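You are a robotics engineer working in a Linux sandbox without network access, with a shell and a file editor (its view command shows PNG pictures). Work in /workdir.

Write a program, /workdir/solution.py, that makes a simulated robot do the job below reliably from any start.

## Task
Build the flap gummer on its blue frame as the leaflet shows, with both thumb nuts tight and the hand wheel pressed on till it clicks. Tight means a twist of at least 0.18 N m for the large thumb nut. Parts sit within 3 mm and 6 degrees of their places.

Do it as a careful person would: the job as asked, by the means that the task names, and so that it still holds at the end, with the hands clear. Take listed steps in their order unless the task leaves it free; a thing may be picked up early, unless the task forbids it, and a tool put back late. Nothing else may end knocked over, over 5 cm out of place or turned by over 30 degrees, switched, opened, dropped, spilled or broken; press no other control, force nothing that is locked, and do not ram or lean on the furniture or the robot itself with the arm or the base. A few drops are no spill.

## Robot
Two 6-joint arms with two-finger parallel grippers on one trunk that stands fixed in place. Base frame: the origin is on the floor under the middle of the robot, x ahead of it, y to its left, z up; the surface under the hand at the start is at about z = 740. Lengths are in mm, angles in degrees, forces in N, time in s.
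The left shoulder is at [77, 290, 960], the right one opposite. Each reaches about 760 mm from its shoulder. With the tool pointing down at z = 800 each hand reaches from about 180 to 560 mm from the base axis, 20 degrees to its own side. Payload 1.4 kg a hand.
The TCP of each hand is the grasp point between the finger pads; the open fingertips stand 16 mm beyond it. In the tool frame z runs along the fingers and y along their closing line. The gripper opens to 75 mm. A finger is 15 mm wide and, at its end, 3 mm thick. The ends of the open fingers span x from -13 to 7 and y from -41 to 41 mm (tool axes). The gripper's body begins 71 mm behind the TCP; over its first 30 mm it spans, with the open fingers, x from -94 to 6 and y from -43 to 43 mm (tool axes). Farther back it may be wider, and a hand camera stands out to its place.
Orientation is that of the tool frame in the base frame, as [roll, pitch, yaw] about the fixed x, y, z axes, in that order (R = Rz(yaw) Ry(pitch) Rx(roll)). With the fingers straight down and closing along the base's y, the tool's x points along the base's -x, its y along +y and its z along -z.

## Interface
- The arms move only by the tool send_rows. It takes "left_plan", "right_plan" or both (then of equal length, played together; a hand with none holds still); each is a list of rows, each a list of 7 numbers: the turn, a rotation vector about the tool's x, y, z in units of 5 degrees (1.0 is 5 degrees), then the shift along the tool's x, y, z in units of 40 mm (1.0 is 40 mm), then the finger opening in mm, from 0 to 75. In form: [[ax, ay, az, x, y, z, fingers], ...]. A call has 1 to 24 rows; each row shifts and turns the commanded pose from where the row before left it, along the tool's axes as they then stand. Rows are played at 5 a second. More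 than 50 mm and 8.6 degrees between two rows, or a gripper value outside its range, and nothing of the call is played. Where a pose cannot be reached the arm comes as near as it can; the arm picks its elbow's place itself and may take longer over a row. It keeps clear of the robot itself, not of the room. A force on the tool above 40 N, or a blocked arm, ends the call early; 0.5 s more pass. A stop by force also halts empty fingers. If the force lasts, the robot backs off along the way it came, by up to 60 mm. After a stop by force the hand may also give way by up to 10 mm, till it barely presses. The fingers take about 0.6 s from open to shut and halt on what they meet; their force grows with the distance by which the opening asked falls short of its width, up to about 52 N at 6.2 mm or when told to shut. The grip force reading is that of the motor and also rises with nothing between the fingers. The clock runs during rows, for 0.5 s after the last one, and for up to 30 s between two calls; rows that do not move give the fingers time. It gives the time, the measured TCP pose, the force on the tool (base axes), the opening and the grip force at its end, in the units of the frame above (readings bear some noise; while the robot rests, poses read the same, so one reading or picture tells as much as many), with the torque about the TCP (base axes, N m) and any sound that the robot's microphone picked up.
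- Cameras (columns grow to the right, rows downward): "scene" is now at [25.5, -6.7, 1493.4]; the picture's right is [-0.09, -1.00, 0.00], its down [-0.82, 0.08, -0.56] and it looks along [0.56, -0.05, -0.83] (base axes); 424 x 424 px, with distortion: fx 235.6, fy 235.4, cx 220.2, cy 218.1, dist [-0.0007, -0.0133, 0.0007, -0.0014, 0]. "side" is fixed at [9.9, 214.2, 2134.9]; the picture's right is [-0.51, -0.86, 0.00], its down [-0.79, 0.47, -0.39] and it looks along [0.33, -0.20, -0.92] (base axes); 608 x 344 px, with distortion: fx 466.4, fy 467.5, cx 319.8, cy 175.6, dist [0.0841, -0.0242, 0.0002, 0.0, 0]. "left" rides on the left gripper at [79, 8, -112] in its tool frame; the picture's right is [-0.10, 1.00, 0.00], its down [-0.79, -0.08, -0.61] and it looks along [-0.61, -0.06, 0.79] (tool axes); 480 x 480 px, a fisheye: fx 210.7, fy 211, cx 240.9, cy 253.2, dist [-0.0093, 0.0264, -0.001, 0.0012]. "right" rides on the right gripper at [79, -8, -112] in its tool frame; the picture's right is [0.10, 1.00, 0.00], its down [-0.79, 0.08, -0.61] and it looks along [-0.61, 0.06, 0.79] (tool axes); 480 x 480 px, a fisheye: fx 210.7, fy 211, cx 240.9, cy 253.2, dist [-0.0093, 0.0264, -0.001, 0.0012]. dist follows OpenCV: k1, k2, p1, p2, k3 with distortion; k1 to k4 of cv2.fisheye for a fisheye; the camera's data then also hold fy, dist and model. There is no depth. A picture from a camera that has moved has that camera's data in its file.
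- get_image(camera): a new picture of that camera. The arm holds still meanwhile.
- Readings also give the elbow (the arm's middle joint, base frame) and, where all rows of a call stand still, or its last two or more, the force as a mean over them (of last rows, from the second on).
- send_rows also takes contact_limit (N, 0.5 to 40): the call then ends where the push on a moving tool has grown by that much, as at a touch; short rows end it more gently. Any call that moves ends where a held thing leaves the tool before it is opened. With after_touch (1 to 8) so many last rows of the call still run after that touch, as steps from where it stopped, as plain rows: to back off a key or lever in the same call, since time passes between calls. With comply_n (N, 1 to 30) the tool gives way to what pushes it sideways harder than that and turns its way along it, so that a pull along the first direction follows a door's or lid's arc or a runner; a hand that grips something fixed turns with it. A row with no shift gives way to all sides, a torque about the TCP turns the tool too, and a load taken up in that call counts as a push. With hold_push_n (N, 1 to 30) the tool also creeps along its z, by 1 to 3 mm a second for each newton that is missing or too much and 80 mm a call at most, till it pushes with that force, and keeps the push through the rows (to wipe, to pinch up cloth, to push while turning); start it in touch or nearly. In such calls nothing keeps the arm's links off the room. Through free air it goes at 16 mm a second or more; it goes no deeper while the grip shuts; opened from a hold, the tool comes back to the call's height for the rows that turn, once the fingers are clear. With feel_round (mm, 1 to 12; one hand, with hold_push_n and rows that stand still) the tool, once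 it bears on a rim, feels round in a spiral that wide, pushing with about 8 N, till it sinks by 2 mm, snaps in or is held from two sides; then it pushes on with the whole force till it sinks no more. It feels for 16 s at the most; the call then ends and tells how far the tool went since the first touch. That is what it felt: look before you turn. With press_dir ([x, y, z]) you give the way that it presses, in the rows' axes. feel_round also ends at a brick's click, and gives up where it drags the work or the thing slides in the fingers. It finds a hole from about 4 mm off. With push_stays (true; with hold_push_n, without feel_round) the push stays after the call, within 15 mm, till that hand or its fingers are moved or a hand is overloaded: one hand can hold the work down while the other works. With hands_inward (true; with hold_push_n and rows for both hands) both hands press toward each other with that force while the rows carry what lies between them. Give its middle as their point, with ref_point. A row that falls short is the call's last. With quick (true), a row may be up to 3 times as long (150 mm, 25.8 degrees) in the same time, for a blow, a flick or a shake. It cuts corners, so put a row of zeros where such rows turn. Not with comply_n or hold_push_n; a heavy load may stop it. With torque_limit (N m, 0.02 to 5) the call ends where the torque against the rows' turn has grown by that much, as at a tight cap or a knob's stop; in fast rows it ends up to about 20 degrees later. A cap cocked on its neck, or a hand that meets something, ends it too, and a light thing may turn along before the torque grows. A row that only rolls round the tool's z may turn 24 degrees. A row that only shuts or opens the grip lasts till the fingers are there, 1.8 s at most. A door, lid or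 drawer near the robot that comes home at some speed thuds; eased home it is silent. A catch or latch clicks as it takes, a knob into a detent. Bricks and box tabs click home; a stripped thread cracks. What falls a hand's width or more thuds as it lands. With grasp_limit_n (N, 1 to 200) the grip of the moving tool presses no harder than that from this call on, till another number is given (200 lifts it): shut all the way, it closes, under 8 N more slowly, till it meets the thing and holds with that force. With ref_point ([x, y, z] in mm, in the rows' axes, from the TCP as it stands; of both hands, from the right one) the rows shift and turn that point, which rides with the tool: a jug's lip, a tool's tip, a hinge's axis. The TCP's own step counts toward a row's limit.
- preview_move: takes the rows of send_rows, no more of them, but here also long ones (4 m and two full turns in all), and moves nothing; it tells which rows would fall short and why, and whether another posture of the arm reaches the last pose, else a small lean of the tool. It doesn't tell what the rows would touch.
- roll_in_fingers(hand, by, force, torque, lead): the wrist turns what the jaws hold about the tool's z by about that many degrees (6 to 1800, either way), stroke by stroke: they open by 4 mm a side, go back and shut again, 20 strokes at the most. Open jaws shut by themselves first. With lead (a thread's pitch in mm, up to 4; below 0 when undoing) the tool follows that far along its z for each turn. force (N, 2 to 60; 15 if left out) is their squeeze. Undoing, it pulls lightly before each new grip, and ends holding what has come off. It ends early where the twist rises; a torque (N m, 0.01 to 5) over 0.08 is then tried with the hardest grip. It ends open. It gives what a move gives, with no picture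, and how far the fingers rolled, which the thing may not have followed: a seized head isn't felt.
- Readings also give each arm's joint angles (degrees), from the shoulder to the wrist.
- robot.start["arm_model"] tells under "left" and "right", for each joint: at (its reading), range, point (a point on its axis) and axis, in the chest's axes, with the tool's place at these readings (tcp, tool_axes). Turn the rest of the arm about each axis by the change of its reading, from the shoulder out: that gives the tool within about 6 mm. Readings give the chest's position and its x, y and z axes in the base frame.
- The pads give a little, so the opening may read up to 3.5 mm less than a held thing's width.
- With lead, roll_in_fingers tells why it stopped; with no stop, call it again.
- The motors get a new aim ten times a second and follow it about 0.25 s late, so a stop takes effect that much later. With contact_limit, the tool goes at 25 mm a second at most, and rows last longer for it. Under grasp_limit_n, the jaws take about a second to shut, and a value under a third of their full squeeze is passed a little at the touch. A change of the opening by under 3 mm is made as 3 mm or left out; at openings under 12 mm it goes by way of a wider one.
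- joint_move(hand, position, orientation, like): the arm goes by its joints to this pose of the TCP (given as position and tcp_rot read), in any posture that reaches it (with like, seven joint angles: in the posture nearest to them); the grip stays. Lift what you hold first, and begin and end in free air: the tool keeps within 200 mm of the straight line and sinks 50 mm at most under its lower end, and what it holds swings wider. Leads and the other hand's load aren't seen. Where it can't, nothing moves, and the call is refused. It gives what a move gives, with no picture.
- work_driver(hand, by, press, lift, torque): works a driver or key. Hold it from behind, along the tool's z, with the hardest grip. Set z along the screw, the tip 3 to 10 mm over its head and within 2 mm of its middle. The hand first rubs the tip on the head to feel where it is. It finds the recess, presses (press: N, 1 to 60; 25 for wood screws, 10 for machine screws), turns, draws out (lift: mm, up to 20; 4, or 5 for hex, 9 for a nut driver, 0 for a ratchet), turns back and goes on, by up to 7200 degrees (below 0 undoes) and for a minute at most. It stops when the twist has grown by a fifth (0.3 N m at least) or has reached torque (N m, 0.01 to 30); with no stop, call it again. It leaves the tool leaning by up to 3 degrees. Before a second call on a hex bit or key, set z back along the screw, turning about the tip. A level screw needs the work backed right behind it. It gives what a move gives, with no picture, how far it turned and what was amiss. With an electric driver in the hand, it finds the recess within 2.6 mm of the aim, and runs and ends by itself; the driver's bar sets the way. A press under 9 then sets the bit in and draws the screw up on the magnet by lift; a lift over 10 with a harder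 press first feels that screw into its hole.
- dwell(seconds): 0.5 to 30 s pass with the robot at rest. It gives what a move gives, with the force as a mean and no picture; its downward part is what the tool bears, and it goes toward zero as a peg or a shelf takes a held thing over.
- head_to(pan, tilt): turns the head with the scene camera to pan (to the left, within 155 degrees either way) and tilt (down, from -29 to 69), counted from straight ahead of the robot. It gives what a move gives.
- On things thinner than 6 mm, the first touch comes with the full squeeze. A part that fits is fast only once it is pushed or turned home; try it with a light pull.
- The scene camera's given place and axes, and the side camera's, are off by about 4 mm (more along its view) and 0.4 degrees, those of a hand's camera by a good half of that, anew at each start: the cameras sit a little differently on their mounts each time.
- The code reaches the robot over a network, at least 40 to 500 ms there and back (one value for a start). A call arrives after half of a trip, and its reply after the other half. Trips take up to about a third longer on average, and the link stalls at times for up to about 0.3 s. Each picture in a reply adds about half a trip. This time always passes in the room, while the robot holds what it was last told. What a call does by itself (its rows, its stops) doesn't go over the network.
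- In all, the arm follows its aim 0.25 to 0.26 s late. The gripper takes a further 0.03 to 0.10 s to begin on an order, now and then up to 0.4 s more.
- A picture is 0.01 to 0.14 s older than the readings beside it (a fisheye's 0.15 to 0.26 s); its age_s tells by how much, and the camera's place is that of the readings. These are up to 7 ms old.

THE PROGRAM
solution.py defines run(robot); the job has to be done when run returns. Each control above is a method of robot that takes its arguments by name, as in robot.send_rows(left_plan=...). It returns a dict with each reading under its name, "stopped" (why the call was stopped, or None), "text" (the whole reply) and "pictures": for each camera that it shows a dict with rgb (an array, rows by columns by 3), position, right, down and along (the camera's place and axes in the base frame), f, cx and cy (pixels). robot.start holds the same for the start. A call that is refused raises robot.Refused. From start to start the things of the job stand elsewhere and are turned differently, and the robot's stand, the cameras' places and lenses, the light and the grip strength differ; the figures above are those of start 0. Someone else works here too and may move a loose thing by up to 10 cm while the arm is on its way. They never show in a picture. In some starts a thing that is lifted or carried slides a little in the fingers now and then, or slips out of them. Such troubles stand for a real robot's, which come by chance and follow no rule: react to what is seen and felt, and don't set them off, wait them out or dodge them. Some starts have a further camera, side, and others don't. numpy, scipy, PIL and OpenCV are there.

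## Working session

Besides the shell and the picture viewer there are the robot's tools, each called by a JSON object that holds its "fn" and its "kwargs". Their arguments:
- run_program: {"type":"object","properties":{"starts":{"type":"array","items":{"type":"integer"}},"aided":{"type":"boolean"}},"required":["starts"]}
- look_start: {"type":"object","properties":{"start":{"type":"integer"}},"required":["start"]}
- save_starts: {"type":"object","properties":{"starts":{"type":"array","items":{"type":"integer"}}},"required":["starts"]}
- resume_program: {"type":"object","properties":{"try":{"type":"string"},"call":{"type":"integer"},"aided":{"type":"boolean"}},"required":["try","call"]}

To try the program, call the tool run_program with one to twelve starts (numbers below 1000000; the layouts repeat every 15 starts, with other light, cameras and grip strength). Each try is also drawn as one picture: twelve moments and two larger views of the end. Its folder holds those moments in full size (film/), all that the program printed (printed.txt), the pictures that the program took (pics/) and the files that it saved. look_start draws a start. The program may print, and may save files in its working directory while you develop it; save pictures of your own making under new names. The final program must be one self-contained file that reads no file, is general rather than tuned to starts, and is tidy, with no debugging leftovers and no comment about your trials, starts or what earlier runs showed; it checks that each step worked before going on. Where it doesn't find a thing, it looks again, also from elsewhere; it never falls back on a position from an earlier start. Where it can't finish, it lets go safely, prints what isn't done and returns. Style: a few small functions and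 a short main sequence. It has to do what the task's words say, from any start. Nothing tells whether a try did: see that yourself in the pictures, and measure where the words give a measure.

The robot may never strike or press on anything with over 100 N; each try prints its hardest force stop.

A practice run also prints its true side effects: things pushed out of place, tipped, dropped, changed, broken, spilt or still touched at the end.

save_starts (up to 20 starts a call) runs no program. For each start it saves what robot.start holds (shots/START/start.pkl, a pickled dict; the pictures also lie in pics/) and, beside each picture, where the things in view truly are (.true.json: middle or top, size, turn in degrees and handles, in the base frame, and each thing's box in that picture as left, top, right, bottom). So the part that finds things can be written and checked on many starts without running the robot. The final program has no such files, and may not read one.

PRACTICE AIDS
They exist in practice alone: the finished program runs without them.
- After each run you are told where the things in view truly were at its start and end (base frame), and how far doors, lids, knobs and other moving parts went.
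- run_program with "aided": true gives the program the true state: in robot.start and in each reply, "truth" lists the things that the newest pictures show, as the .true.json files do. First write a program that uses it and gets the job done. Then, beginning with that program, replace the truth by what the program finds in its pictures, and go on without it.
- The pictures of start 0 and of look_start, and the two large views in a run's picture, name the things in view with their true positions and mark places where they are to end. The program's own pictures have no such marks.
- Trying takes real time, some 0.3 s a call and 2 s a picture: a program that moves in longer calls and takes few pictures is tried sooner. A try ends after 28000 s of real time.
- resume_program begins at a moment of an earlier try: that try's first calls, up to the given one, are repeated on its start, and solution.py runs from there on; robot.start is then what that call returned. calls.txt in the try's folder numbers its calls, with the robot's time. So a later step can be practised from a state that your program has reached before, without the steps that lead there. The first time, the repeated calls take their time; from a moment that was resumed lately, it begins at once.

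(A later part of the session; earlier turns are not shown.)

```bash
cd /workdir && cat dev/xrun.py
```

```text
# ======== development wrapper: logging, checkpoints, resume
import pickle,os,time,glob,sys,traceback
np.set_printoptions(precision=1,suppress=True,linewidth=200)
START=int(os.getcwd().split('start')[-1].split('_')[0])
class Proxy:
    def __init__(s,robot): s.r,s.start,s.Refused,s.n,s.t=robot,robot.start,robot.Refused,0,robot.start['time']
    def __getattr__(s,name):
        def call(**k):
            if s.t>HARD: raise SystemError('time limit')
            try: r=getattr(s.r,name)(**k)
            except s.Refused as e: log('   REFUSED',name,e);s.n+=1;raise
            s.n+=1;s.t=r.get('time',s.t)
            extra=[l for l in r['text'].split('\n') if not l.startswith(('time','left_','right_','chest','head','right joints','left joints','left camera','right camera','stops so far')) and name!='get_image']
            if extra: log('   !',name,' | '.join(extra)[:400])
            if r.get('truth') and name=='get_image': s.truth=r['truth']
            dump(('call',s.n,name,{a:b for a,b in k.items()},{a:b for a,b in r.items() if a not in('pictures','truth','text')}))
            return r
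        return call
LOG=open('log.txt','w');DUMP=open('dump.pkl','wb');PX=None;GO_ON=False;HARD=3300
def log(*a): _print(f'[{PX.n:4d} {PX.t:6.1f}]',*a,file=LOG,flush=True)
_print=print
def print(*a): log('PRINT',*a)
def dump(x): pickle.dump(x,DUMP);DUMP.flush()
def logged(name,show=lambda r,*a,**k:''):
    f=globals()[name]
    def g(*a,**k):
        t0=time.process_time()
        try: r=f(*a,**k)
        except Trouble as e: log(name,'TROUBLE',e);raise
        t0=time.process_time()-t0
        log(name,show(r,*a,**k),f'cpu{t0:.0f}' if t0>5 else '');return r
    globals()[name]=g
NM={'gummer frame':'frame','bearing block':'block','brass gumming roller':'brass roller','red pressure roller':'red roller','paste trough':'trough','wiper bar':'wiper','feed table':'table','guide fence':'fence','cap plate':'cap','rubber buffer':'buffer','large thumb nut':'nut','hand wheel':'wheel'}
def true_rel(kind,where):
    T=getattr(PX,'truth',None)
    if not isinstance(T,list): return ''
    F=[t for t in T if NM.get(t['name'])=='frame'];c=[t for t in T if NM.get(t['name'])==kind and norm(t['centre']-where[:3,3])<50]
    if not F or not c: return ''
    t=min(c,key=lambda t:norm(t['centre']-where[:3,3]));p=carry(inv(on_bench(*F[0]['centre'][:2],F[0]['yaw'])@shift(0,-.85)),t['centre'])[0]
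    return f"TRUE {p[:2]} foot {t['foot_top_z'][0]-740:.0f} tilt {t['tilt']}"
_track=track
def track(work,view,thing,spread,reach=0,guess=None):
    before=thing.pose;f=_track(work,view,thing,spread,reach,guess);h=view.hand
    rel=inv(work.frame.pose)@f.pose
    log('   fit',thing.kind,'%.2f'%f.share,'moved',difference(before,f.pose),('in frame',np.r_[rotvec(alike(thing.kind,rel,np.eye(4))),rel[:3,3]]) if thing.on else 'z %.1f'%(f.pose[2,3]-740),true_rel(thing.kind,f.pose) if thing.on else '')
    dump(('fit',PX.n,h.name,view.joints,h.gap,h.offsets,h.mount,thing.kind,before,f.pose,f.share,np.array(spread),[(t.kind,t.pose) for t in work.besides(thing)]));return f
_look=Hand.look
def look(h):
    v=_look(h);dump(('look',PX.n,h.name,v.joints,h.gap,h.offsets,h.mount));return v
Hand.look=look
_settle=Hand.settle
def settle(h,goal,place,spread,dip=False,tries=6):
    n=PX.n;_settle(h,goal,place,spread,dip,tries);here=carry(h.pose@inv(goal),place)[0];e=np.r_[rotvec(goal@inv(h.pose)),place-here]
    if dip: J=h.slopes(h.joints,here)[1];e=e-J*e[5]/J[5]
    log('   settle',PX.n-n,'calls, left',e)
Hand.settle=settle
_dip=Hand.dip
def dip(h,place,depth):
    z=h.pose[2,3];_dip(h,place,depth);log('   dip %.1f went %.1f'%(depth,z-h.pose[2,3]),'F',h.reply[h.name+'_force'])
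Hand.dip=dip
_grip=Hand.grip
def grip(h,o,s=FIRM): _grip(h,o,s);log('   grip %.0f/%.0f'%(o,s),'->',h.gap,h.reply[h.name+'_grip_force'],'z %.1f'%(h.pose[2,3]-740),'F',h.reply[h.name+'_force'])
Hand.grip=grip
_glide=Hand.glide
def glide(h,path,*a):
    _glide(h,path,*a)
    if h.lead.any(): log('   push lead',h.lead,'short',path[-1]-h.joints,'off',difference(h.tool_at(path[-1]),h.pose),'gap',h.gap,'F',h.reply[h.name+'_force'],h.reply[h.name+'_wrist_torque']) if not(h.held and h.held.kind=='wheel') else log('   rub',W.in_frame(h.held),'F',h.reply[h.name+'_force']@W.frame.pose[:3,:3])
Hand.glide=glide
def yawof(p): return np.r_[p[:2,3],np.degrees(np.arctan2(p[1,0],p[0,0]))].round()
def showleg(l): return f"{l.hand.name[0]} w{l.grasp.width} t{np.degrees(np.arccos(-l.grasp.tool[2,2])):.0f} c{l.grasp.cost:.0f} {l.source[:2,3].round()}>{l.target[:2,3].round()} q{l.hand.joints_for(l.target@l.grasp.tool).round()}"
logged('plan',lambda r,w,p,*a:f'{p.kind} {r[0]:.1f} '+' || '.join(map(showleg,r[1])))
logged('lower',lambda r,h,g,*a:f'off {difference(g,h.pose)}')
logged('choose_tow',lambda r,w:f'{yawof(r.path[0])} > {yawof(r.path[-1])} n {len(r.strokes)} cost {r.cost:.0f} way {[p.kind for p in in_the_way(w,r.path)]}')
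_pull=pull
def pull(w,pin,path):
    h,t=tow_hold(w,pin,path) or (None,None)
    if h: log('PULL',h.name,'pin',pin[:3,3],'by',((path[-1]-path[0])@pin)[:2,3],'z',t[:3,2]*57,'y',t[:3,1]*57,'q',h.joints_for(t))
    _pull(w,pin,path);log('PULLED',yawof(path[0]),'want',yawof(path[-1]),'got',yawof(w.frame.pose),'pin off',((w.frame.pose-path[-1])@pin)[:2,3])
_along=along_sight
def along_sight(part,eye,rise): log('   along sight %.1f'%rise);_along(part,eye,rise)
_twist=twist
def twist(h,tools):
    r=_twist(h,tools);log('   twist %.2f'%r,'arc',5*len(tools)-5,'short',h.joints_for(tools[-1])-h.joints,'T',[round(x,2) for x in h.reply[h.name+'_wrist_torque']],'gap',h.gap,h.reply[h.name+'_grip_force']);return r
logged('identify',lambda r,t,k,p,*a:f'{k} {p[:2].round()} {r[0]:.2f}')
def things_(r,w,*a):
    dump(('world',PX.n,[(t.kind,t.pose,t.on is w.frame) for t in w.things],w.bench.__dict__,[(h.offsets,h.mount) for h in w.hands]))
    return f'{len(w.things)} missing {[k for k in KINDS if missing(w.things,k)]} offsets {w.hands[0].offsets} {w.hands[1].offsets}'
logged('survey',things_);logged('search',things_)
for n_ in('set_down','mount','enter','drag','take_pin','recover','press_on','screw_on','draw_nearer','feel_height','turn_down'): logged(n_)
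for n_ in('see_mounted','pick','sink','thread','tighten','push_home'): logged(n_,lambda r,*a:r)
def checkpoint(work,tag):
    r=[h.robot for h in work.hands]
    state=dict(hands=[{k:v for k,v in h.__dict__.items() if k not in('held','reply','robot')} for h in work.hands],tag=tag,n=PX.n,bench=work.bench and work.bench.__dict__,
               things=[(t.kind,t.local,None if t.on is None else 'frame' if t.on is work.frame else t.on.name) for t in work.things],
               more={k:v for k,v in work.__dict__.items() if k not in('hands','things','frame','bench','fitted')})
    import gzip;pickle.dump(state,gzip.open(f'/workdir/data/ck/{START}_{PX.t:.1f}.pkl','wb',1));log('CHECKPOINT',tag)
def restore(robot):
    import gzip;st=pickle.load(gzip.open(max((f for f in glob.glob(f'/workdir/data/ck/{START}_*.pkl') if -.1<PX.t-float(f.split('_')[-1][:-4])<.9),key=os.path.getmtime),'rb'))
    w=Work.__new__(Work);w.hands=[];w.things=[];w.mishaps=[];w.lost=[];w.doubted=[];w.tours=1;w.__dict__.update(st['more']);PX.n=st['n'];w.bench=Bench.__new__(Bench);w.bench.__dict__=st['bench']
    for d in st['hands']:
        h=Hand.__new__(Hand);h.__dict__.update(d);h.robot=robot;h.held=None;h.reply=robot.start;w.hands.append(h)
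    for k,local,on in st['things']:
        t=Thing(k,local);w.things.append(t);w.frame=w.things[0]
        if on: t.on=w.frame if on=='frame' else w.hands[on=='right']
        if on and on!='frame': t.on.held=t
    w.fitted=[t for t in w.things if t.on is w.frame]
    return w,st['tag']
def begin(robot):
    global PX
    PX=Proxy(robot)
    if PX.t>0: return restore(PX)
    return Work(PX),None
def stages(robot,steps,limit=1e9):
    """steps: list of 'survey','frame' or indices of STEPS"""
    global W
    work,tag=begin(robot);W=work;todo=steps[steps.index(tag):] if tag is not None else steps
    try:
        for step in todo:
            if PX.t>limit: break
            if step!='survey': checkpoint(work,step)
            if step=='survey': take_stock(work,'brass roller')
            elif step=='frame': bring_frame(work)
            elif callable(globals().get(step)): globals()[step](work)
            else:
                try: deliver(work,*STEPS[step])
                except (Trouble,Unfinished) as e:
                    if not GO_ON: raise
                    log('GAVE UP',step,e);_print('GAVE UP',step,e)
        else: checkpoint(work,'end');log('ALL DONE')
    except Exception as e: log('END',traceback.format_exc()[-600:] if not isinstance(e,(Trouble,Unfinished)) else e);_print('END',repr(e)[:200])
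    return work
```

```bash
cd /workdir && cat src/a_geometry.py src/b_things.py src/d_arm.py
```

```text
"""Builds the flap gummer with two soft arms, guided by the hand cameras. Lengths in mm, angles in degrees."""
import collections
import contextlib
import functools
import itertools

import cv2
import numpy as np
from scipy.optimize import least_squares
from scipy.spatial import ConvexHull
from scipy.spatial.transform import Rotation

BENCH = 740.0
FIRM = 200
DOWN = np.diag([-1.0, 1, -1])
UP = np.array([0.0, 0, 1])


class Trouble(Exception):
    """A step did not work out, but may be tried again."""


class Unfinished(Exception):
    """The job cannot be finished."""


# ---------------------------------------------------------------- geometry

def turn(vector):
    return Rotation.from_rotvec(np.array(vector, float), degrees=True).as_matrix()


def rotvec(rotation):
    return Rotation.from_matrix(rotation[..., :3, :3]).as_rotvec(degrees=True)


def about(axis, angle):
    return turn(np.multiply.outer(angle, np.eye(3)["xyz".index(axis)]))


def pose(rotation=np.eye(3), place=(0, 0, 0)):
    out = np.zeros(np.broadcast_shapes(np.shape(rotation)[:-2], np.shape(place)[:-1]) + (4, 4))
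    out[..., :3, :3], out[..., :3, 3], out[..., 3, 3] = rotation, place, 1
    return out


def shift(x=0, y=0, z=0):
    return pose(place=(x, y, z))


def on_bench(x, y, yaw):
    return pose(about("z", yaw), np.stack(np.broadcast_arrays(x, y, BENCH), -1))


def nudge(six):
    """The pose for a rotation vector and a shift."""
    return pose(turn(six[:3]), six[3:])


def difference(a, b):
    """The rotation vector and shift, in a's axes, that lead from a to b."""
    step = inv(a) @ b
    return np.concatenate([rotvec(step), step[..., :3, 3]], -1)


def carry(where, points):
    return np.asarray(points) @ np.swapaxes(where[..., :3, :3], -1, -2) + where[..., None, :3, 3]


def unit(vector):
    return vector / (norm(vector)[..., None] + 1e-12)


def norm(vector):
    return np.sqrt(np.einsum("...i,...i", vector, vector))


def line(a, b, step=12.0):
    """Poses on the straight way from a to b, without a."""
    six = difference(a, b)
    count = int(max(norm(six[3:]) / step, norm(six[:3]) / 4)) + 1
    return [a @ nudge(six * (i + 1) / count) for i in range(count)]


inv = np.linalg.inv



# ---------------------------------------------------------------- the kit

# count: how many there are. rest: the height of the shape's origin when it lies ready. level, colour: where in the
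# shape it is sought, and what shows there. period: the turn after which it looks the same (0: round). weight: in N.
# grips: the usual one first. gates: the heights in the frame at which it enters a fit. squeeze: the grip's force.
Kind = collections.namedtuple("Kind", "count rest level colour period weight grips gates squeeze", defaults=(0, (), (), FIRM))
# The axis that the fingers close along, the width there, the height of the pads, the lowest level for the fingertips,
# how far along the part they may be from its middle, and where across it they close.
Grip = collections.namedtuple("Grip", "axis width height lowest reach across", defaults=(0, 0))
KINDS = {
    "frame": Kind(1, 0, 21.8, "blue", 360),
    "block": Kind(4, 0, 15, "bronze", 180, .8, [Grip("x", 20.6, 24, 1), Grip("y", 26.6, 24, 1)], [106]),
    "trough": Kind(1, 0, 22.8, "steel", 180, 1, [Grip("y", 50, 14, 6, 60), Grip("x", 2.5, 18, 13, 0, 75)], [110, 78, 28]),
    "brass roller": Kind(1, 25, 0, "brass", 360, 5.3, [Grip("y", 34, -2, -12, 20)], [114, 85]),
    "wiper": Kind(1, 0, 6.6, "yellow", 360, 1.5, [Grip("y", 8.2, 15, 13, 40)], [103, 59]),
    "red roller": Kind(1, 25, 0, "red", 180, 1.5, [Grip("y", 27.8, -1, -12, 40)], [118]),
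    "cap": Kind(2, 0, 8.4, "steel", 180, .6, [Grip("y", 57.8, 4, 0), Grip("x", 22, 4, 0, 18)], [138, 120]),
    "buffer": Kind(2, 0, 9.3, "black", 0, 0, [Grip("y", 18, 4, 0)], [138], 11),
    "nut": Kind(2, 0, 12.1, "brass", 0, .4, [Grip("y", 25, 6, 0)], [138.7]),
    "wheel": Kind(1, 0, 23, "black", 0, .5, [Grip("y", 54, 19, 2)]),
    "table": Kind(1, 14, 5.8, "cream", 180, .7, [Grip("y", 56, 3, -1, 66)], [83.6]),
    "fence": Kind(2, 0, 15.6, "orange", 180, .2, [Grip("y", 51.6, 6, 0), Grip("x", 14, 6, 0, 16)], [83.6]),
}
# Parts so small that a picture does not tell how far away they are.
SMALL = ("cap", "buffer", "nut", "fence")
# Parts that sit on the frame without play, and so help to tell where it is.
RIGID = ("block", "cap", "nut", "table")
# How the parts may come to lie after a fall, as turns of their shapes.
FALLS = {"block": [(90, 0, 0), (0, 90, 0), (180, 0, 0)], "fence": [(0, 90, 0)], "buffer": [(90, 0, 0)], "nut": [(90, 0, 0)],
         "wheel": [(40, 0, 0), (180, 0, 0)], "table": [(0, 0, 0)], "brass roller": [(0, 0, 0)], "red roller": [(0, 0, 0)]}
# The leaflet's steps: each part with its seat in the frame's axes.
STEPS = [
    *[("block", shift(s * 90, 15.4, 45.5)) for s in BOTH],
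    ("trough", shift(0, 15.4, 23)),
    ("brass roller", shift(0, 15.4, 54.5)),
    ("wiper", shift(0, 53.3, 48.5)),
    *[("block", shift(s * 90, 15.4, 76.5)) for s in BOTH],
    ("red roller", shift(0, 15.4, 85.5)),
    *[("cap", shift(s * 90, 15.4, 108.5)) for s in BOTH],
    *[("buffer", shift(s * 90, 35.4, 117.2)) for s in BOTH],
    *[("nut", shift(s * 90, 35.4, 127)) for s in BOTH],
    ("wheel", pose(about("y", 90), (106, 15.4, 54.5))),
    ("table", shift(0, -37.1, 64)),
    *[("fence", shift(s * 66, -37.1, 69.8)) for s in BOTH],
]


class Thing:
    """A thing on the bench, or one that rides on a hand or on the frame."""

    def __init__(self, kind, where):
        self.kind, self.shape = kind, SHAPES[kind]
        self.put(where)

    @property
    def pose(self):
        return self.on.pose @ self.local if self.on else self.local

    @property
    def place(self):
        return self.pose[:3, 3]

    @property
    def corners(self):
        return carry(self.pose, self.shape.corners)

    def put(self, where, on=None, anchored=True):
        """Notes the thing's pose. Later measurements are drawn toward the last one that was anchored."""
        self.on, self.local = on, inv(on.pose) @ where if on else where
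        self.anchor = self.local if anchored else self.anchor


@functools.lru_cache(1)
def assembly(*parts):
    """The shape of the frame with these parts on it."""
    solids = [Solid(*np.split(carry(part.local, solid.corners), 2), list(COLOURS)[solid.colour])
              for part in parts for solid in part.shape.solids]
    return Shape(*SHAPES["frame"].solids, *solids, step=2.5)


@functools.lru_cache
def symmetries(kind):
    """The turns that leave a part as it was."""
    period = KINDS[kind].period or 15
    rolls = np.arange(0, 360, 15) if "roller" in kind else [0]
    return pose(about("z", np.arange(0, 360, period))[:, None] @ about("x", rolls)).reshape(-1, 4, 4)


def alike(kind, where, wanted):
    """Of the poses that are as good as where, the one that is turned most like wanted."""
    poses = where @ symmetries(kind)
    return poses[(poses * wanted)[:, :3, :3].sum((1, 2)).argmax()]


def stances(kind):
    """The ways a thing may rest on the bench; in the first it lies ready."""
    shape, fallen = SHAPES[kind], [turn(fall) for fall in FALLS.get(kind, ())]
    return [shift(z=KINDS[kind].rest), *[pose(r, [*-r[:2] @ shape.middle, -(shape.corners @ r[2]).min()]) for r in fallen]]


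def levelled(kind, where):
    """The pose of a thing that rests on the bench, nearest to a measured one."""
    ways = (np.array(stances(kind))[:, None] @ symmetries(kind)).reshape(-1, 4, 4)
    flat = where @ inv(ways)
    yaws = np.degrees(np.arctan2(flat[:, 1, 0] - flat[:, 0, 1], flat[:, 0, 0] + flat[:, 1, 1]))
    poses = on_bench(0, 0, yaws) @ ways
    poses[:, :2, 3] = where[:2, 3]
    return poses[norm(difference(where, poses)).argmin()]


# ---------------------------------------------------------------- arms

LOWEST = np.array([-145, -88, -72, -178, -80, -118.0])
HIGHEST = np.array([145, 118, 85, -2, 80, 118.0])
UPPER_ARM, FOREARM, WRIST, TOOL = np.array([(0, 0, 264), (245, 0, 60), (0, 0, -74), (-44, 0, -166.3)])
# For each joint: its stiffness in N mm a degree, the middle and half the width of the band of aims in which friction
# holds it, by how much it scatters in a small step, and by how many rows it trails the shoulder.
STIFFNESS = np.array([1400, 1400, 1400, 175, 175, 175])
SAG, SLACK = np.array([0, -.3, -.15, 0, 0, 0]), np.array([.33, 1.5, .85, 1.1, 1.1, .8])
SCATTER, LAG = np.array([.07, .25, .25, .14, .1, .12]), np.array([0, 0, 0, .6, .6, .6])


def links(side, joints):
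    """The poses of elbow, wrist and tool for the joint angles of the left (side 1) or right (-1) arm."""
    swing, shoulder, elbow, pitch, roll, spin = np.moveaxis(joints, -1, 0)
    elbow = (shift(60, 300 * side, 960) @ pose(about("z", swing)) @ pose(about("y", shoulder), (20, 0, 0))
             @ pose(about("y", elbow), UPPER_ARM))
    wrist = elbow @ pose(about("y", pitch), FOREARM)
    return elbow, wrist, wrist @ pose(about("x", roll) @ about("z", spin), WRIST) @ pose(DOWN, TOOL)


def inverse(side, tool):
    """The joint angles for one or many poses of the tool; out of reach, the elbow's goes beyond its range."""
    rotation = tool[..., :3, :3] @ DOWN
    x, y, z = np.moveaxis(tool[..., :3, 3] - rotation @ TOOL - [60, 300 * side, 960], -1, 0)
    swing = np.arctan2(y, x)
    cos, sin = np.cos(swing)[..., None], np.sin(swing)[..., None]
    ahead, aside = cos * rotation[..., 0, :] + sin * rotation[..., 1, :], cos * rotation[..., 1, :] - sin * rotation[..., 0, :]
    pitch = np.arctan2(ahead[..., 2], rotation[..., 2, 2])
    x, z, upper, fore = np.hypot(x, y) - 20 + 74 * np.sin(pitch), z + 74 * np.cos(pitch), norm(UPPER_ARM), norm(FOREARM)
    bend = np.arccos(np.clip((x * x + z * z - upper ** 2 - fore ** 2) / (2 * upper * fore), -1, 1))
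    shoulder = np.arctan2(x, z) - np.arctan2(fore * np.sin(bend), upper + fore * np.cos(bend))
    elbow = bend - np.arctan2(FOREARM[0], FOREARM[2])
    return np.degrees(np.stack([swing, shoulder, elbow, pitch - shoulder - elbow, -np.arcsin(aside[..., 2].clip(-1, 1)),
                                np.arctan2(aside[..., 0], aside[..., 1])], -1))


class Hand:
    """One arm with its gripper and camera. It is steered by its joint angles, which are soft and stick."""

    def __init__(self, robot, name):
        self.robot, self.name, self.side = robot, name, 1 if name == "left" else -1
        self.shoulder = np.array([60, 300 * self.side, 960])
        self.offsets, self.sag, self.slack = np.zeros(6), SAG, SLACK
        self.lead, self.opening, self.squeeze, self.held, self.heard = np.zeros(6), 75.0, FIRM, None, ""
        self.read(robot.start)
        self.aim = self.joints
        camera = robot.start["pictures"][name]
        axes = turn(rotvec(np.transpose([camera["right"], camera["down"], camera["along"]])))
        self.mount = inv(self.pose) @ pose(axes, camera["position"])

    def read(self, reply):
        name, side = self.name, self.side
        rough = np.delete(reply[name + "_joint angles"], 2) * [-side, 1, 1, 1, side, side] - [0, 0, 90, 90, 90 * side, 0]
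        rotation = Rotation.from_euler("xyz", reply[name + "_tcp_rot"], degrees=True).as_matrix()
        self.joints = np.clip(inverse(side, pose(rotation, reply[name + "_position"])), rough - .1, rough + .1)
        self.gap, self.reply = reply[name + "_width"], reply
        self.heard += "".join(row for row in reply["text"].splitlines() if "heard" in row)

    def tool_at(self, joints):
        return links(self.side, joints + self.offsets)[2]

    @property
    def pose(self):
        return self.tool_at(self.joints)

    @property
    def eye(self):
        return (self.pose @ self.mount)[:3, 3]

    @property
    def gripping(self):
        return self.gap > 1.2 and self.reply[self.name + "_grip_force"] > 4

    def joints_for(self, tool):
        return inverse(self.side, tool) - self.offsets

    def margin(self, tool, which=slice(6)):
        """How far the joints stay from the ends of their ranges at these poses; the elbow's counts less."""
        joints, highest = self.joints_for(tool), HIGHEST - [0, 0, 0, 1 + max(self.offsets[3], 0), 0, 0]
        return (np.minimum(joints - LOWEST, highest - joints) * [1, 1, .5, 1, 1, 1])[..., which].min(-1)

    def nearest(self, tool):
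        """The joint angles for a pose, which is leant outward as far as the reach demands."""
        axis = unit(np.cross(tool[:3, 3] - self.shoulder, UP))
        leant = pose(turn(np.outer(np.arange(0, 60, .5), axis)) @ tool[:3, :3], tool[:3, 3])
        return np.clip(self.joints_for(leant[np.minimum(self.margin(leant, slice(1, 4)), 1).argmax()]), LOWEST, HIGHEST)

    def hull(self, joints, gap):
        """Points on fingers, gripper and forearm."""
        elbow, wrist, tool = links(self.side, joints + self.offsets)
        under = [(x, y, z) for x, z in ((40, -35), (100, 15), (160, 25), (220, 20)) for y in (-25, 25)]
        motors = np.mgrid[-32:106:15.2, -35:36:14, -108:-39:34].reshape(3, -1).T
        gripper = np.vstack([finger_points(round(gap)), HOUSING])
        return np.concatenate([carry(tool, gripper), carry(elbow, under), carry(wrist, motors)], -2)

    def slopes(self, joints, place):
        """How the tool turns, and how a place on it shifts, for a degree of each joint."""
        tools = self.tool_at(joints + np.eye(7, 6, -1) / 100)
        marks = tools @ inv(tools[0]) @ shift(*place)
        return difference(marks[0], marks[1:]) * 100

    def look(self):
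        return View(self.robot.get_image(camera=self.name)["pictures"][self.name], self)

    def jump(self, joints):
        """Goes by the joints; afterwards the aim is known for certain."""
        goal = links(self.side, joints)[2]
        angles = Rotation.from_matrix(goal[:3, :3]).as_euler("xyz", degrees=True)
        with contextlib.suppress(self.robot.Refused):
            self.read(self.robot.joint_move(hand=self.name, position=goal[:3, 3].tolist(), orientation=angles.tolist()))
        self.aim = joints

    def rows(self, aims):
        """The rows that lead the aim through these joint angles."""
        rows = []
        for aim in np.clip(aims, LOWEST, HIGHEST):
            for count in itertools.count(1):
                poses = links(self.side, np.linspace(self.aim, aim, count + 1))[2]
                steps = difference(poses[:-1], poses[1:])
                if norm(steps[:, :3]).max() < 8.4 and norm(steps[:, 3:]).max() < 48:
                    break
            rows += [[*step.tolist(), float(self.opening)] for step in steps / [5, 5, 5, 40, 40, 40]]
            self.aim = aim
        return rows

    def play(self, aims, again=True):
        rows = self.rows(aims)
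        for first in range(0, len(rows), 24):
            self.read(self.robot.send_rows(grasp_limit_n=self.squeeze, **{self.name + "_plan": rows[first:first + 24]}))
            if self.reply["stopped"] or "out of reach" in self.reply["text"]:
                reason = self.reply["stopped"] or "out of reach"
                self.jump(self.joints)
                if again and ("left the tool" in reason or "reach" in reason) and (self.gripping or not self.held):
                    return self.play(aims[norm(np.array(aims) - self.aim).argmin():], False)
                raise Trouble(f"the {self.name} arm was stopped: {reason}")

    def give(self, joints, place, force, torque=(0, 0, 0)):
        """By how much the joints give way when the tool exerts a force at a place, and a torque in N mm."""
        slopes = self.slopes(joints, place)
        return (np.degrees(slopes[:, 3:]) @ force + slopes[:, :3] @ torque) / STIFFNESS

    def bias(self, joints):
        """By how much the aim has to lead the joints to bear the arm and what it holds, and to push as intended."""
        if not self.held:
            return self.sag + self.lead
        place = (self.tool_at(joints) @ self.held.local)[:3, 3]
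        return self.sag + self.lead + self.give(joints, place, UP * KINDS[self.held.kind].weight)

    def follow(self, path, free=True):
        """Drags the joints through these angles, then lets them rest in the middle of their friction. In free air,
        what they fall short by corrects the idea of that friction."""
        aims, start, stuck, way = [], self.joints, self.joints, np.zeros(6)
        for goal, speed in zip(path, np.gradient([start, *path, path[-1]], axis=0)[1:]):
            moving = np.abs(goal - stuck) > .08
            way, stuck = np.where(moving, np.sign(goal - stuck), way), np.where(moving, goal, stuck)
            rest = stuck + self.bias(stuck)
            aims.append(rest + way * self.slack + LAG * speed)
        self.play([*aims, *[rest + way * self.slack] * 2, rest])
        if free:
            short = np.clip(way * (stuck - self.joints), -.8, .8)
            short = np.where(np.abs(self.joints - start) < .1, np.maximum(short, .3 * SLACK * np.abs(way)), short)
            self.slack = np.clip(self.slack + .4 * short, .7 * SLACK, 1.8 * SLACK)
            self.sag = np.clip(self.sag + .3 * short * way, SAG - SLACK, SAG + SLACK)

    def glide(self, path, pace=1.0, free=True):
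        """Follows a path of joint angles with a soft start and stop; pace 1 is about 170 mm a second."""
        path = np.vstack([self.joints, *path])
        tools = self.tool_at(path)
        steps = difference(tools[:-1], tools[1:])
        gone = np.cumsum([0, *np.maximum(norm(steps[:, :3]) / 6.5, norm(steps[:, 3:]) / 34) + 1e-6]) / pace
        count = int(gone[-1] + min(4, 1 + 2 * gone[-1]))
        speeds = np.minimum(np.minimum(np.arange(count), np.arange(count)[::-1]) + .7, 3.5)
        times = np.cumsum(speeds) / speeds.sum() * gone[-1]
        self.follow(np.transpose([np.interp(times, gone, angles) for angles in path.T]), free)

    def way(self, start, goal):
        return [self.nearest(tool) for tool in line(start, goal)]

    def move(self, goal, pace=1.0, free=True):
        self.glide(self.way(self.pose, goal), pace, free)

    def grip(self, opening, squeeze=FIRM):
        """Moves the fingers. A stop as they shut is only the knock of the first touch."""
        rows, self.opening, self.squeeze = 3 + int(abs(opening - self.gap) / 25), opening, squeeze
        with contextlib.suppress(Trouble) if opening == 0 else contextlib.nullcontext():
            self.play([self.joints + self.bias(self.joints)] * rows)
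        for _ in range(3):
            if opening == 0 and self.reply[self.name + "_grip_force"] < .6 * min(squeeze, 40):
                self.play([self.aim] * 4)

    def settle(self, goal, place, spread, dip=False, tries=6):
        """Brings the tool to a pose with as few joints as will do. spread: the turns and the shifts at a place
        that are tolerable. With dip the shoulder only keeps the height, and the goal is reached later by that joint alone."""
        level = carry(self.pose @ inv(goal), place)[0, 2]
        for _ in range(tries):
            here = carry(self.pose @ inv(goal), place)[0]
            error = np.r_[rotvec(goal @ inv(self.pose)), place - here] / spread
            slopes, choices = self.slopes(self.joints, here) / spread, []
            for moved in itertools.product((0, 1), (1,) if dip else (0, 1), *[(0, 1)] * 4):
                step = np.linalg.lstsq(slopes.T * moved, error, rcond=None)[0]
                noise = SCATTER * norm(slopes) * moved * [1, not dip, 1, 1, 1, 1]
                choices.append((norm(error - step @ slopes) ** 2 + noise @ noise + .2 * sum(moved), step))
            step = min(choices, key=lambda choice: choice[0])[1] * [1, not dip, 1, 1, 1, 1]
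            if np.abs(step).max() < .08 or choices[0][0] < 1.2:
                return
            rises = slopes[:, 5] * spread[5]
            if dip and abs(drift := here[2] + step @ rises - level) > 4:
                step[1] = -drift / rises[1]
            self.follow([self.joints + step + np.sign(step.round(3)) * .05])

    def dip(self, place, depth):
        """Lowers a place on the tool by the shoulder alone, which keeps the other joints' errors out of it."""
        angle = -depth / self.slopes(self.joints, place)[1, 5]
        self.glide([self.joints + np.eye(6)[1] * angle], .1, False)
```

```bash
cd /workdir && cat src/f_planning.py src/h_survey.py
```

```text
# ---------------------------------------------------------------- planning

Grasp = collections.namedtuple("Grasp", "tool width length cost")
Leg = collections.namedtuple("Leg", "hand grasp opening source target")
PAD = shift(2, 0, -9)


def clearance(points, things):
    """How far each set of points keeps from the things and the robot's mount, which count as solid down to the bench."""
    gaps = np.full(points.shape[:-1], 25.0)
    for thing in [*things, Thing("mount", on_bench(0, 0, 0))]:
        shape, where, corners = thing.shape, thing.pose, thing.corners
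        near = ((points > corners.min(0) - [25, 25, 200]) & (points < corners.max(0) + 25)).all(-1)
        if near.any():
            normals = shape.normals @ where[:3, :3].T
            offsets = shape.offsets + normals @ where[:3, 3] + 1e3 * (normals[:, 2] < -.3)
            outside = points[near].astype(np.float32) @ normals.T.astype(np.float32) - offsets.astype(np.float32)
            gaps[near] = np.minimum(gaps[near], np.maximum.reduceat(outside, shape.first, 1).min(1))
    return gaps.min(-1)


@functools.lru_cache
def grasps(kind):
    """The ways to hold a part: the tool's pose in the part's axes, and how far from their pads the fingers still
    flank it. Those at 45 degrees also suit a fallen part."""
    found, tip, size = [], finger(1, 0)[0].corners, SHAPES[kind].high
    flips = (0, 180) if KINDS[kind].period == 360 else (0,)
    tilts = (*range(-50, 51, 10), -45, 45, 53, 56, 59, *([-135, 135] if kind == "block" else []))
    for axis, width, height, lowest, reach, across in KINDS[kind].grips:
        half = size[int(axis == "x")]
        for flip, tilt in itertools.product(flips, tilts):
            offs = {-reach: 5, reach: 5, 0: 0} | ({3 - half: 12} if tilt >= 50 and "roller" not in kind else {})
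            for off, cost in offs.items():
                tool = pose(about("y", -tilt) @ DOWN, (off, across, height)) @ PAD
                x, _, z = carry(tool, tip).T
                beyond = max(0, (x * np.sign(tilt)).max() - half + .5) * np.sign(tilt) * (tilt % 90 == 45)
                raised = max(0, lowest - z.min()) if abs(tilt) < 90 else min(0, size[2] - .5 - z.max())
                tool = shift(-beyond, 0, raised) @ tool
                x, _, z = carry(tool, finger_points(0)).T
                length = np.abs(x[z < size[2] + 2].clip(-half, half) - off).max()
                if length < half or not across:
                    tool = pose(about("z", flip + 90 * (axis == "x"))) @ tool
                    found.append(Grasp(tool, width, length, cost + across / 10))
    return found


def strain(hand, tools, rise):
    """How awkward it is for an arm to take these poses and to rise straight up from them."""
    tilts = np.degrees(np.arccos(-tools[..., 2, 2].clip(-1, 1)))
    costs, able = np.full(tilts.shape, np.inf), tilts < 62
    margins = np.minimum(hand.margin(tools[able]), hand.margin(shift(z=rise) @ tools[able]))
    stretch = np.maximum(-46 - hand.joints_for(tools[able])[..., 2], 0)
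    costs[able] = np.where(margins > 1.5, 8 * np.exp(-np.abs(margins) / 8) + stretch / 2, np.inf)
    return costs + (tilts / 40) ** 2


def yielding(hand, tool, force):
    """How far the command has to lead the tool for it to exert a force, as a cost; too long a lead stops the arm."""
    joints = hand.joints_for(tool)
    led = joints + hand.give(joints, tool[:3, 3], force)
    lead = norm((hand.tool_at(led) - tool)[:3, 3])
    return lead / 15 if lead < 120 and (led > LOWEST).all() and (led < HIGHEST).all() else np.inf


def crowding(bench, hand, tool, gap, things, least):
    """How near the hand comes to the things, to the bench and to what is unknown on it at this pose, as a cost."""
    hull = hand.hull(hand.joints_for(tool), gap)
    heights, reach = hull[:, 2] - BENCH, norm(hull - tool[:3, 3])
    room = min(clearance(hull[reach < 170], things), clearance(hull[reach >= 170], things) - 10,
               np.where(reach < 60, 10 * heights + 20, heights - 1).min())
    unknown = bench.at(bench.top, hull[heights < 55]) > bench.at(bench.bare, hull[heights < 55])
    return 5 * np.exp(-room / 3) + min(unknown.sum(), 8) if room > least else np.inf


def unlucky(work, tools):
    """A cost for poses like those of earlier mishaps."""
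    alikes = [(np.abs((tools - tool)[..., :2, :]) < [.3, .3, .3, 40]).all((-1, -2)) for tool in work.mishaps]
    return 4 * sum(alikes, np.zeros(tools.shape[:-2]))


class Station:
    """Places at which a part may rest, with what it costs to have each hand and grasp there. The fingers open by
    play on each side. A part that really lies askew to a place is turned into it as they shut."""

    def __init__(self, work, kind, places, things, rise=30, play=8, least=2, really=None):
        self.hands, self.bench, self.grasps, self.things, self.least = work.hands, work.bench, grasps(kind), things, least
        self.poses = np.reshape(places, (-1, 1, 4, 4)) @ symmetries(kind)
        self.tools = self.poses[:, :, None] @ np.array([grasp.tool for grasp in self.grasps])
        widths, lengths = np.transpose([(grasp.width, grasp.length) for grasp in self.grasps])
        extra, pads = 0, self.tools @ inv(PAD)
        if really is not None:
            back = (really @ inv(places))[:, None, None]
            askew, off = np.arccos(back[..., 0, 0].clip(-1, 1)), norm((back @ pads - pads)[..., :2, 3])
            widths = widths / np.cos(askew) + 2 * lengths * np.tan(askew) + 2 * off
            extra = np.where((widths < 68) & (off < 8), 25 * askew + off, np.inf)
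        self.openings = np.broadcast_to(np.minimum(widths + 2 * play, 75), self.tools.shape[:3])
        self.costs = np.array([strain(hand, self.tools, rise) for hand in self.hands]) + extra + unlucky(work, self.tools)
        self.checked = np.zeros(self.costs.shape, bool)

    def best(self):
        """The cost for each place and each pair of hand and grasp."""
        return np.hstack(self.costs.min(2))

    def check(self, place, pair):
        """Gives the part's best pose for this pair, the opening, and whether the cost already included the crowding."""
        side, grasp = divmod(pair, len(self.grasps))
        at = side, place, self.costs[side, place, :, grasp].argmin(), grasp
        known, self.checked[at] = self.checked[at], True
        if not known:
            self.costs[at] += crowding(self.bench, self.hands[side], self.tools[at[1:]], self.openings[at[1:]], self.things, self.least)
        return self.poses[at[1:3]], self.openings[at[1:]], known


def route(*stations):
    """The cheapest way of a part through these stations, as its cost and its legs."""
    hands, ways = stations[0].hands, stations[0].grasps
    price = np.tile([grasp.cost for grasp in ways], len(hands)) + 8
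    for _ in range(800):
        totals, choices = np.zeros(1), []
        for here, there in zip(stations, stations[1:]):
            holding = totals[:, None] + here.best() + price
            arriving = holding.min(0) + there.best()
            totals = arriving.min(1)
            choices.insert(0, (here, there, holding.argmin(0), arriving.argmin(1)))
        if not np.isfinite(totals.min()):
            break
        place, legs, sure = totals.argmin(), [], True
        for here, there, origins, pairs in choices:
            pair, (side, grasp) = pairs[place], divmod(pairs[place], len(ways))
            (target, _, a), (source, opening, b) = there.check(place, pair), here.check(origins[pair], pair)
            place, sure = origins[pair], sure and a and b
            legs.insert(0, Leg(hands[side], ways[grasp], opening, source, target))
        if sure:
            return totals.min(), legs
    return np.inf, []


def start_station(work, part):
    """Where a part lies, also as turned about its middle or, if it is long, about an end."""
    yaws = [] if "roller" in part.kind or not KINDS[part.kind].period else [-15, 15, -30, 30, -42, 42]
    pivots = carry(part.pose, [(x, 0, 0) for x in (0, -75, 75) if abs(x) < part.shape.high[0]])
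    places = [pose(about("z", yaw), pivot) @ shift(*-pivot) @ part.pose for yaw in yaws for pivot in pivots]
    return Station(work, part.kind, np.array([part.pose, *places]), work.besides(part), really=part.pose)


def seat_station(work, kind, where, things):
    """A part's seat. It is best seen from above and in the usual grip; a nut needs room to turn, the wheel a firm push."""
    rise = max(KINDS[kind].gates, default=0) + 12 + BENCH - where[2, 3]
    station = Station(work, kind, where, things, max(rise, 25), 3, -2)
    if kind == "nut":
        arcs = np.cumprod([np.roll(station.costs < 9, i, 2) for i in range(14)], 0).sum(0) + .01
        station.costs += 20 / arcs + 200 / arcs.max((2, 3), keepdims=True) - 220 / 14
    sight = station.tools[..., :3, :3] @ (inv(PAD) - work.hands[0].mount)[:3, 3]
    slant = norm(sight[..., :2]) / np.maximum(-sight[..., 2], 1)
    station.costs += 8 * np.clip(slant - .7, 0, 3) if kind in SMALL else 3 * np.clip(slant - 1.5, 0, 3) * (kind != "wheel")
    station.costs += [0 if grasp.width == KINDS[kind].grips[0].width else 10 if kind in SMALL else np.inf for grasp in station.grasps]
    for at in np.argwhere(np.isfinite(station.costs)) if kind == "wheel" else ():
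        station.costs[tuple(at)] += yielding(work.hands[at[0]], station.tools[tuple(at[1:])], -28 * where[:3, 2])
    return station


def free_station(work, part, ways):
    """Free places on the bench at which a part may be set down in these stances."""
    bench, shape, places = work.bench, part.shape, []
    room = bench.room([*work.reserved, *(thing.corners for thing in work.besides(part))])
    reach = np.min([norm(bench.places - hand.shoulder[:2]) for hand in work.hands], 0)
    merit = np.where(room > 20 + shape.high[:2].min(), np.minimum(room - shape.radius, 45) - np.abs(reach - 390) / 6, -np.inf)
    while len(places) < 36 and merit.max() > -150:
        places.append(bench.places.reshape(-1, 2)[merit.argmax()])
        merit[norm(bench.places - places[-1]) < 50] = -np.inf
    poses = [on_bench(*place, yaw) @ shift(z=-carry(way, shape.corners)[:, 2].min()) @ way
             for place in places for way in ways for yaw in range(0, KINDS[part.kind].period or 1, 30)]
    poses = [where for where in poses if bench.at(room, carry(where, shape.points[::5])).min() > 20]
    return Station(work, part.kind, poses or [on_bench(2000, 0, 0)], work.besides(part))


def plan(work, part, goal, direct=True):
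    """The cost and the legs that take a part to its goal, straight or by way of free places."""
    source = start_station(work, part)
    routes = [route(source, goal) if direct else (np.inf, [])]
    if routes[0][0] > 21 and "roller" not in part.kind:
        upright = free_station(work, part, stances(part.kind)[:1])
        first = free_station(work, part, stances(part.kind)[1:3]) if part.pose[2, 2] < -.5 else upright
        routes += [route(source, first, goal)]
        routes += [route(source, first, upright, goal)] if routes[1][0] > 36 else []
    return min(routes, key=lambda item: item[0])


# ---------------------------------------------------------------- looking over the bench

# Where the left hand looks from, and mirrored the right: swing and reach from the shoulder, tilt and turn of the tool.
TOUR = [(110, 340, 15, 0), (90, 300, 5, -20), (75, 440, 30, 0), (50, 330, 10, 30), (40, 470, 35, -10), (15, 330, 10, 0),
        (10, 480, 35, 45), (-10, 330, 5, 50), (-20, 480, 40, -10), (-25, 400, 20, -60), (-45, 470, 40, 20), (-55, 330, 10, -30)]


def glance(work, hand, swing, reach, tilt, spin):
    """A view from high over the bench."""
    around = about("z", swing)
    travel(work, hand, pose(around @ about("z", spin) @ about("y", -tilt) @ DOWN, hand.shoulder + around @ [reach, 0, -35]))
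    return hand.look()


def look_at(work, place):
    """Views of a place from two sides, by the nearer hand."""
    hand = min(work.hands, key=lambda hand: norm(hand.shoulder - place))
    x, y, _ = place - hand.shoulder
    swing, reach = np.degrees(np.arctan2(y, x)), np.clip(np.hypot(x, y) - 40, 260, 570)
    return [glance(work, hand, swing + s * 2500 / reach, reach, (reach - 260) / 7, -s * 25) for s in BOTH]


def find_frame(work, views):
    """Finds the frame, and with its help the errors of the arms."""
    for hand in work.hands:
        align_camera(hand, [view for view in views if view.hand is hand][:8])
    fits = frame_fits(views, work.fitted)
    work.frame.put(levelled("frame", fits[0].pose))
    calibrate(work.hands, [(work.frame, fits)])
    return [(work.frame, fits)]


def look_closer(work, tops, found):
    """Goes through the weak sightings and the unexplained spots for what is still missing."""
    bench, ways = work.bench, {kind: stances(kind)[:None if work.mishaps or work.tours > 1 else 1] for kind in KINDS}
    work.things = things = work.besides(*[part for part in work.loose if part.shape.radius < 45 and bench.around(part.corners) < .7])
    found = found + [identify(tops, kind, place, things, ways[kind]) for kind in KINDS if missing(things, kind)
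                     for place in bench.spots(tops, things) + [place for lost, place in work.lost if lost == kind][-5:]]
    tried, visited = [], [np.zeros(3)]
    for support, kind, fits in sorted(found, key=lambda item: -item[0]):
        new = newcomer(things, kind, fits)
        if new and support > .15 and len(visited) < 8 and min(norm(hand.shoulder - new.place) for hand in work.hands) < 840:
            if norm(visited - new.place).min() > 60:
                visited.append(new.place)
                tops += [TopView(view) for view in look_at(work, new.place)]
            share, _, fits = identify(tops, kind, new.place, things, ways[kind])
            tried.append((share * min(1, bench.around(new.corners) + .3) ** 2, kind, fits))
            add_things(work, tried, .42)
    add_things(work, tried, .3)


def survey(work):
    """Looks over the whole bench and finds all that is not yet mounted."""
    views, aside = [], (0, 8, -8)[work.tours % 3]
    work.tours += 1
    for hand in work.hands:
        hand.opening = 75
        views += [glance(work, hand, (swing + aside) * hand.side, reach, tilt, (spin + 2 * aside) * hand.side)
                  for swing, reach, tilt, spin in TOUR]
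    seen, tops = find_frame(work, views), [TopView(view) for view in views]
    work.forget(*work.loose)
    things, work.bench = work.things, Bench(tops, work.frame)
    found = sightings(tops, work.bench, [kind for kind in KINDS if missing(things, kind) and kind != "brass roller"], things)
    calibrate(work.hands, seen + add_things(work, found, .45) + add_furniture(work, tops))
    work.bench.account_for(tops, things)
    look_closer(work, tops, found)
    add_furniture(work, tops)
    work.bench.account_for(tops, work.things)


def take_stock(work, kind):
    """Surveys the bench, each time from other places, till a loose part of this kind is found."""
    for _ in range(3):
        with contextlib.suppress(Trouble):
            survey(work)
            if any(part.kind == kind for part in work.loose):
                return
    raise Unfinished(f"the {kind} is not to be found")


def search(work, kind, place):
    """Looks for a lost part around a place."""
    tops = [TopView(view) for view in look_at(work, place)]
    places = [spot for spot in (place, *work.bench.spots(tops, work.things)) if norm((spot - place)[:2]) < 220]
    found = [identify(tops, kind, spot, work.things, stances(kind)) for spot in places]
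    add_things(work, found + sightings(tops, work.bench, [kind], work.things), .38)
```

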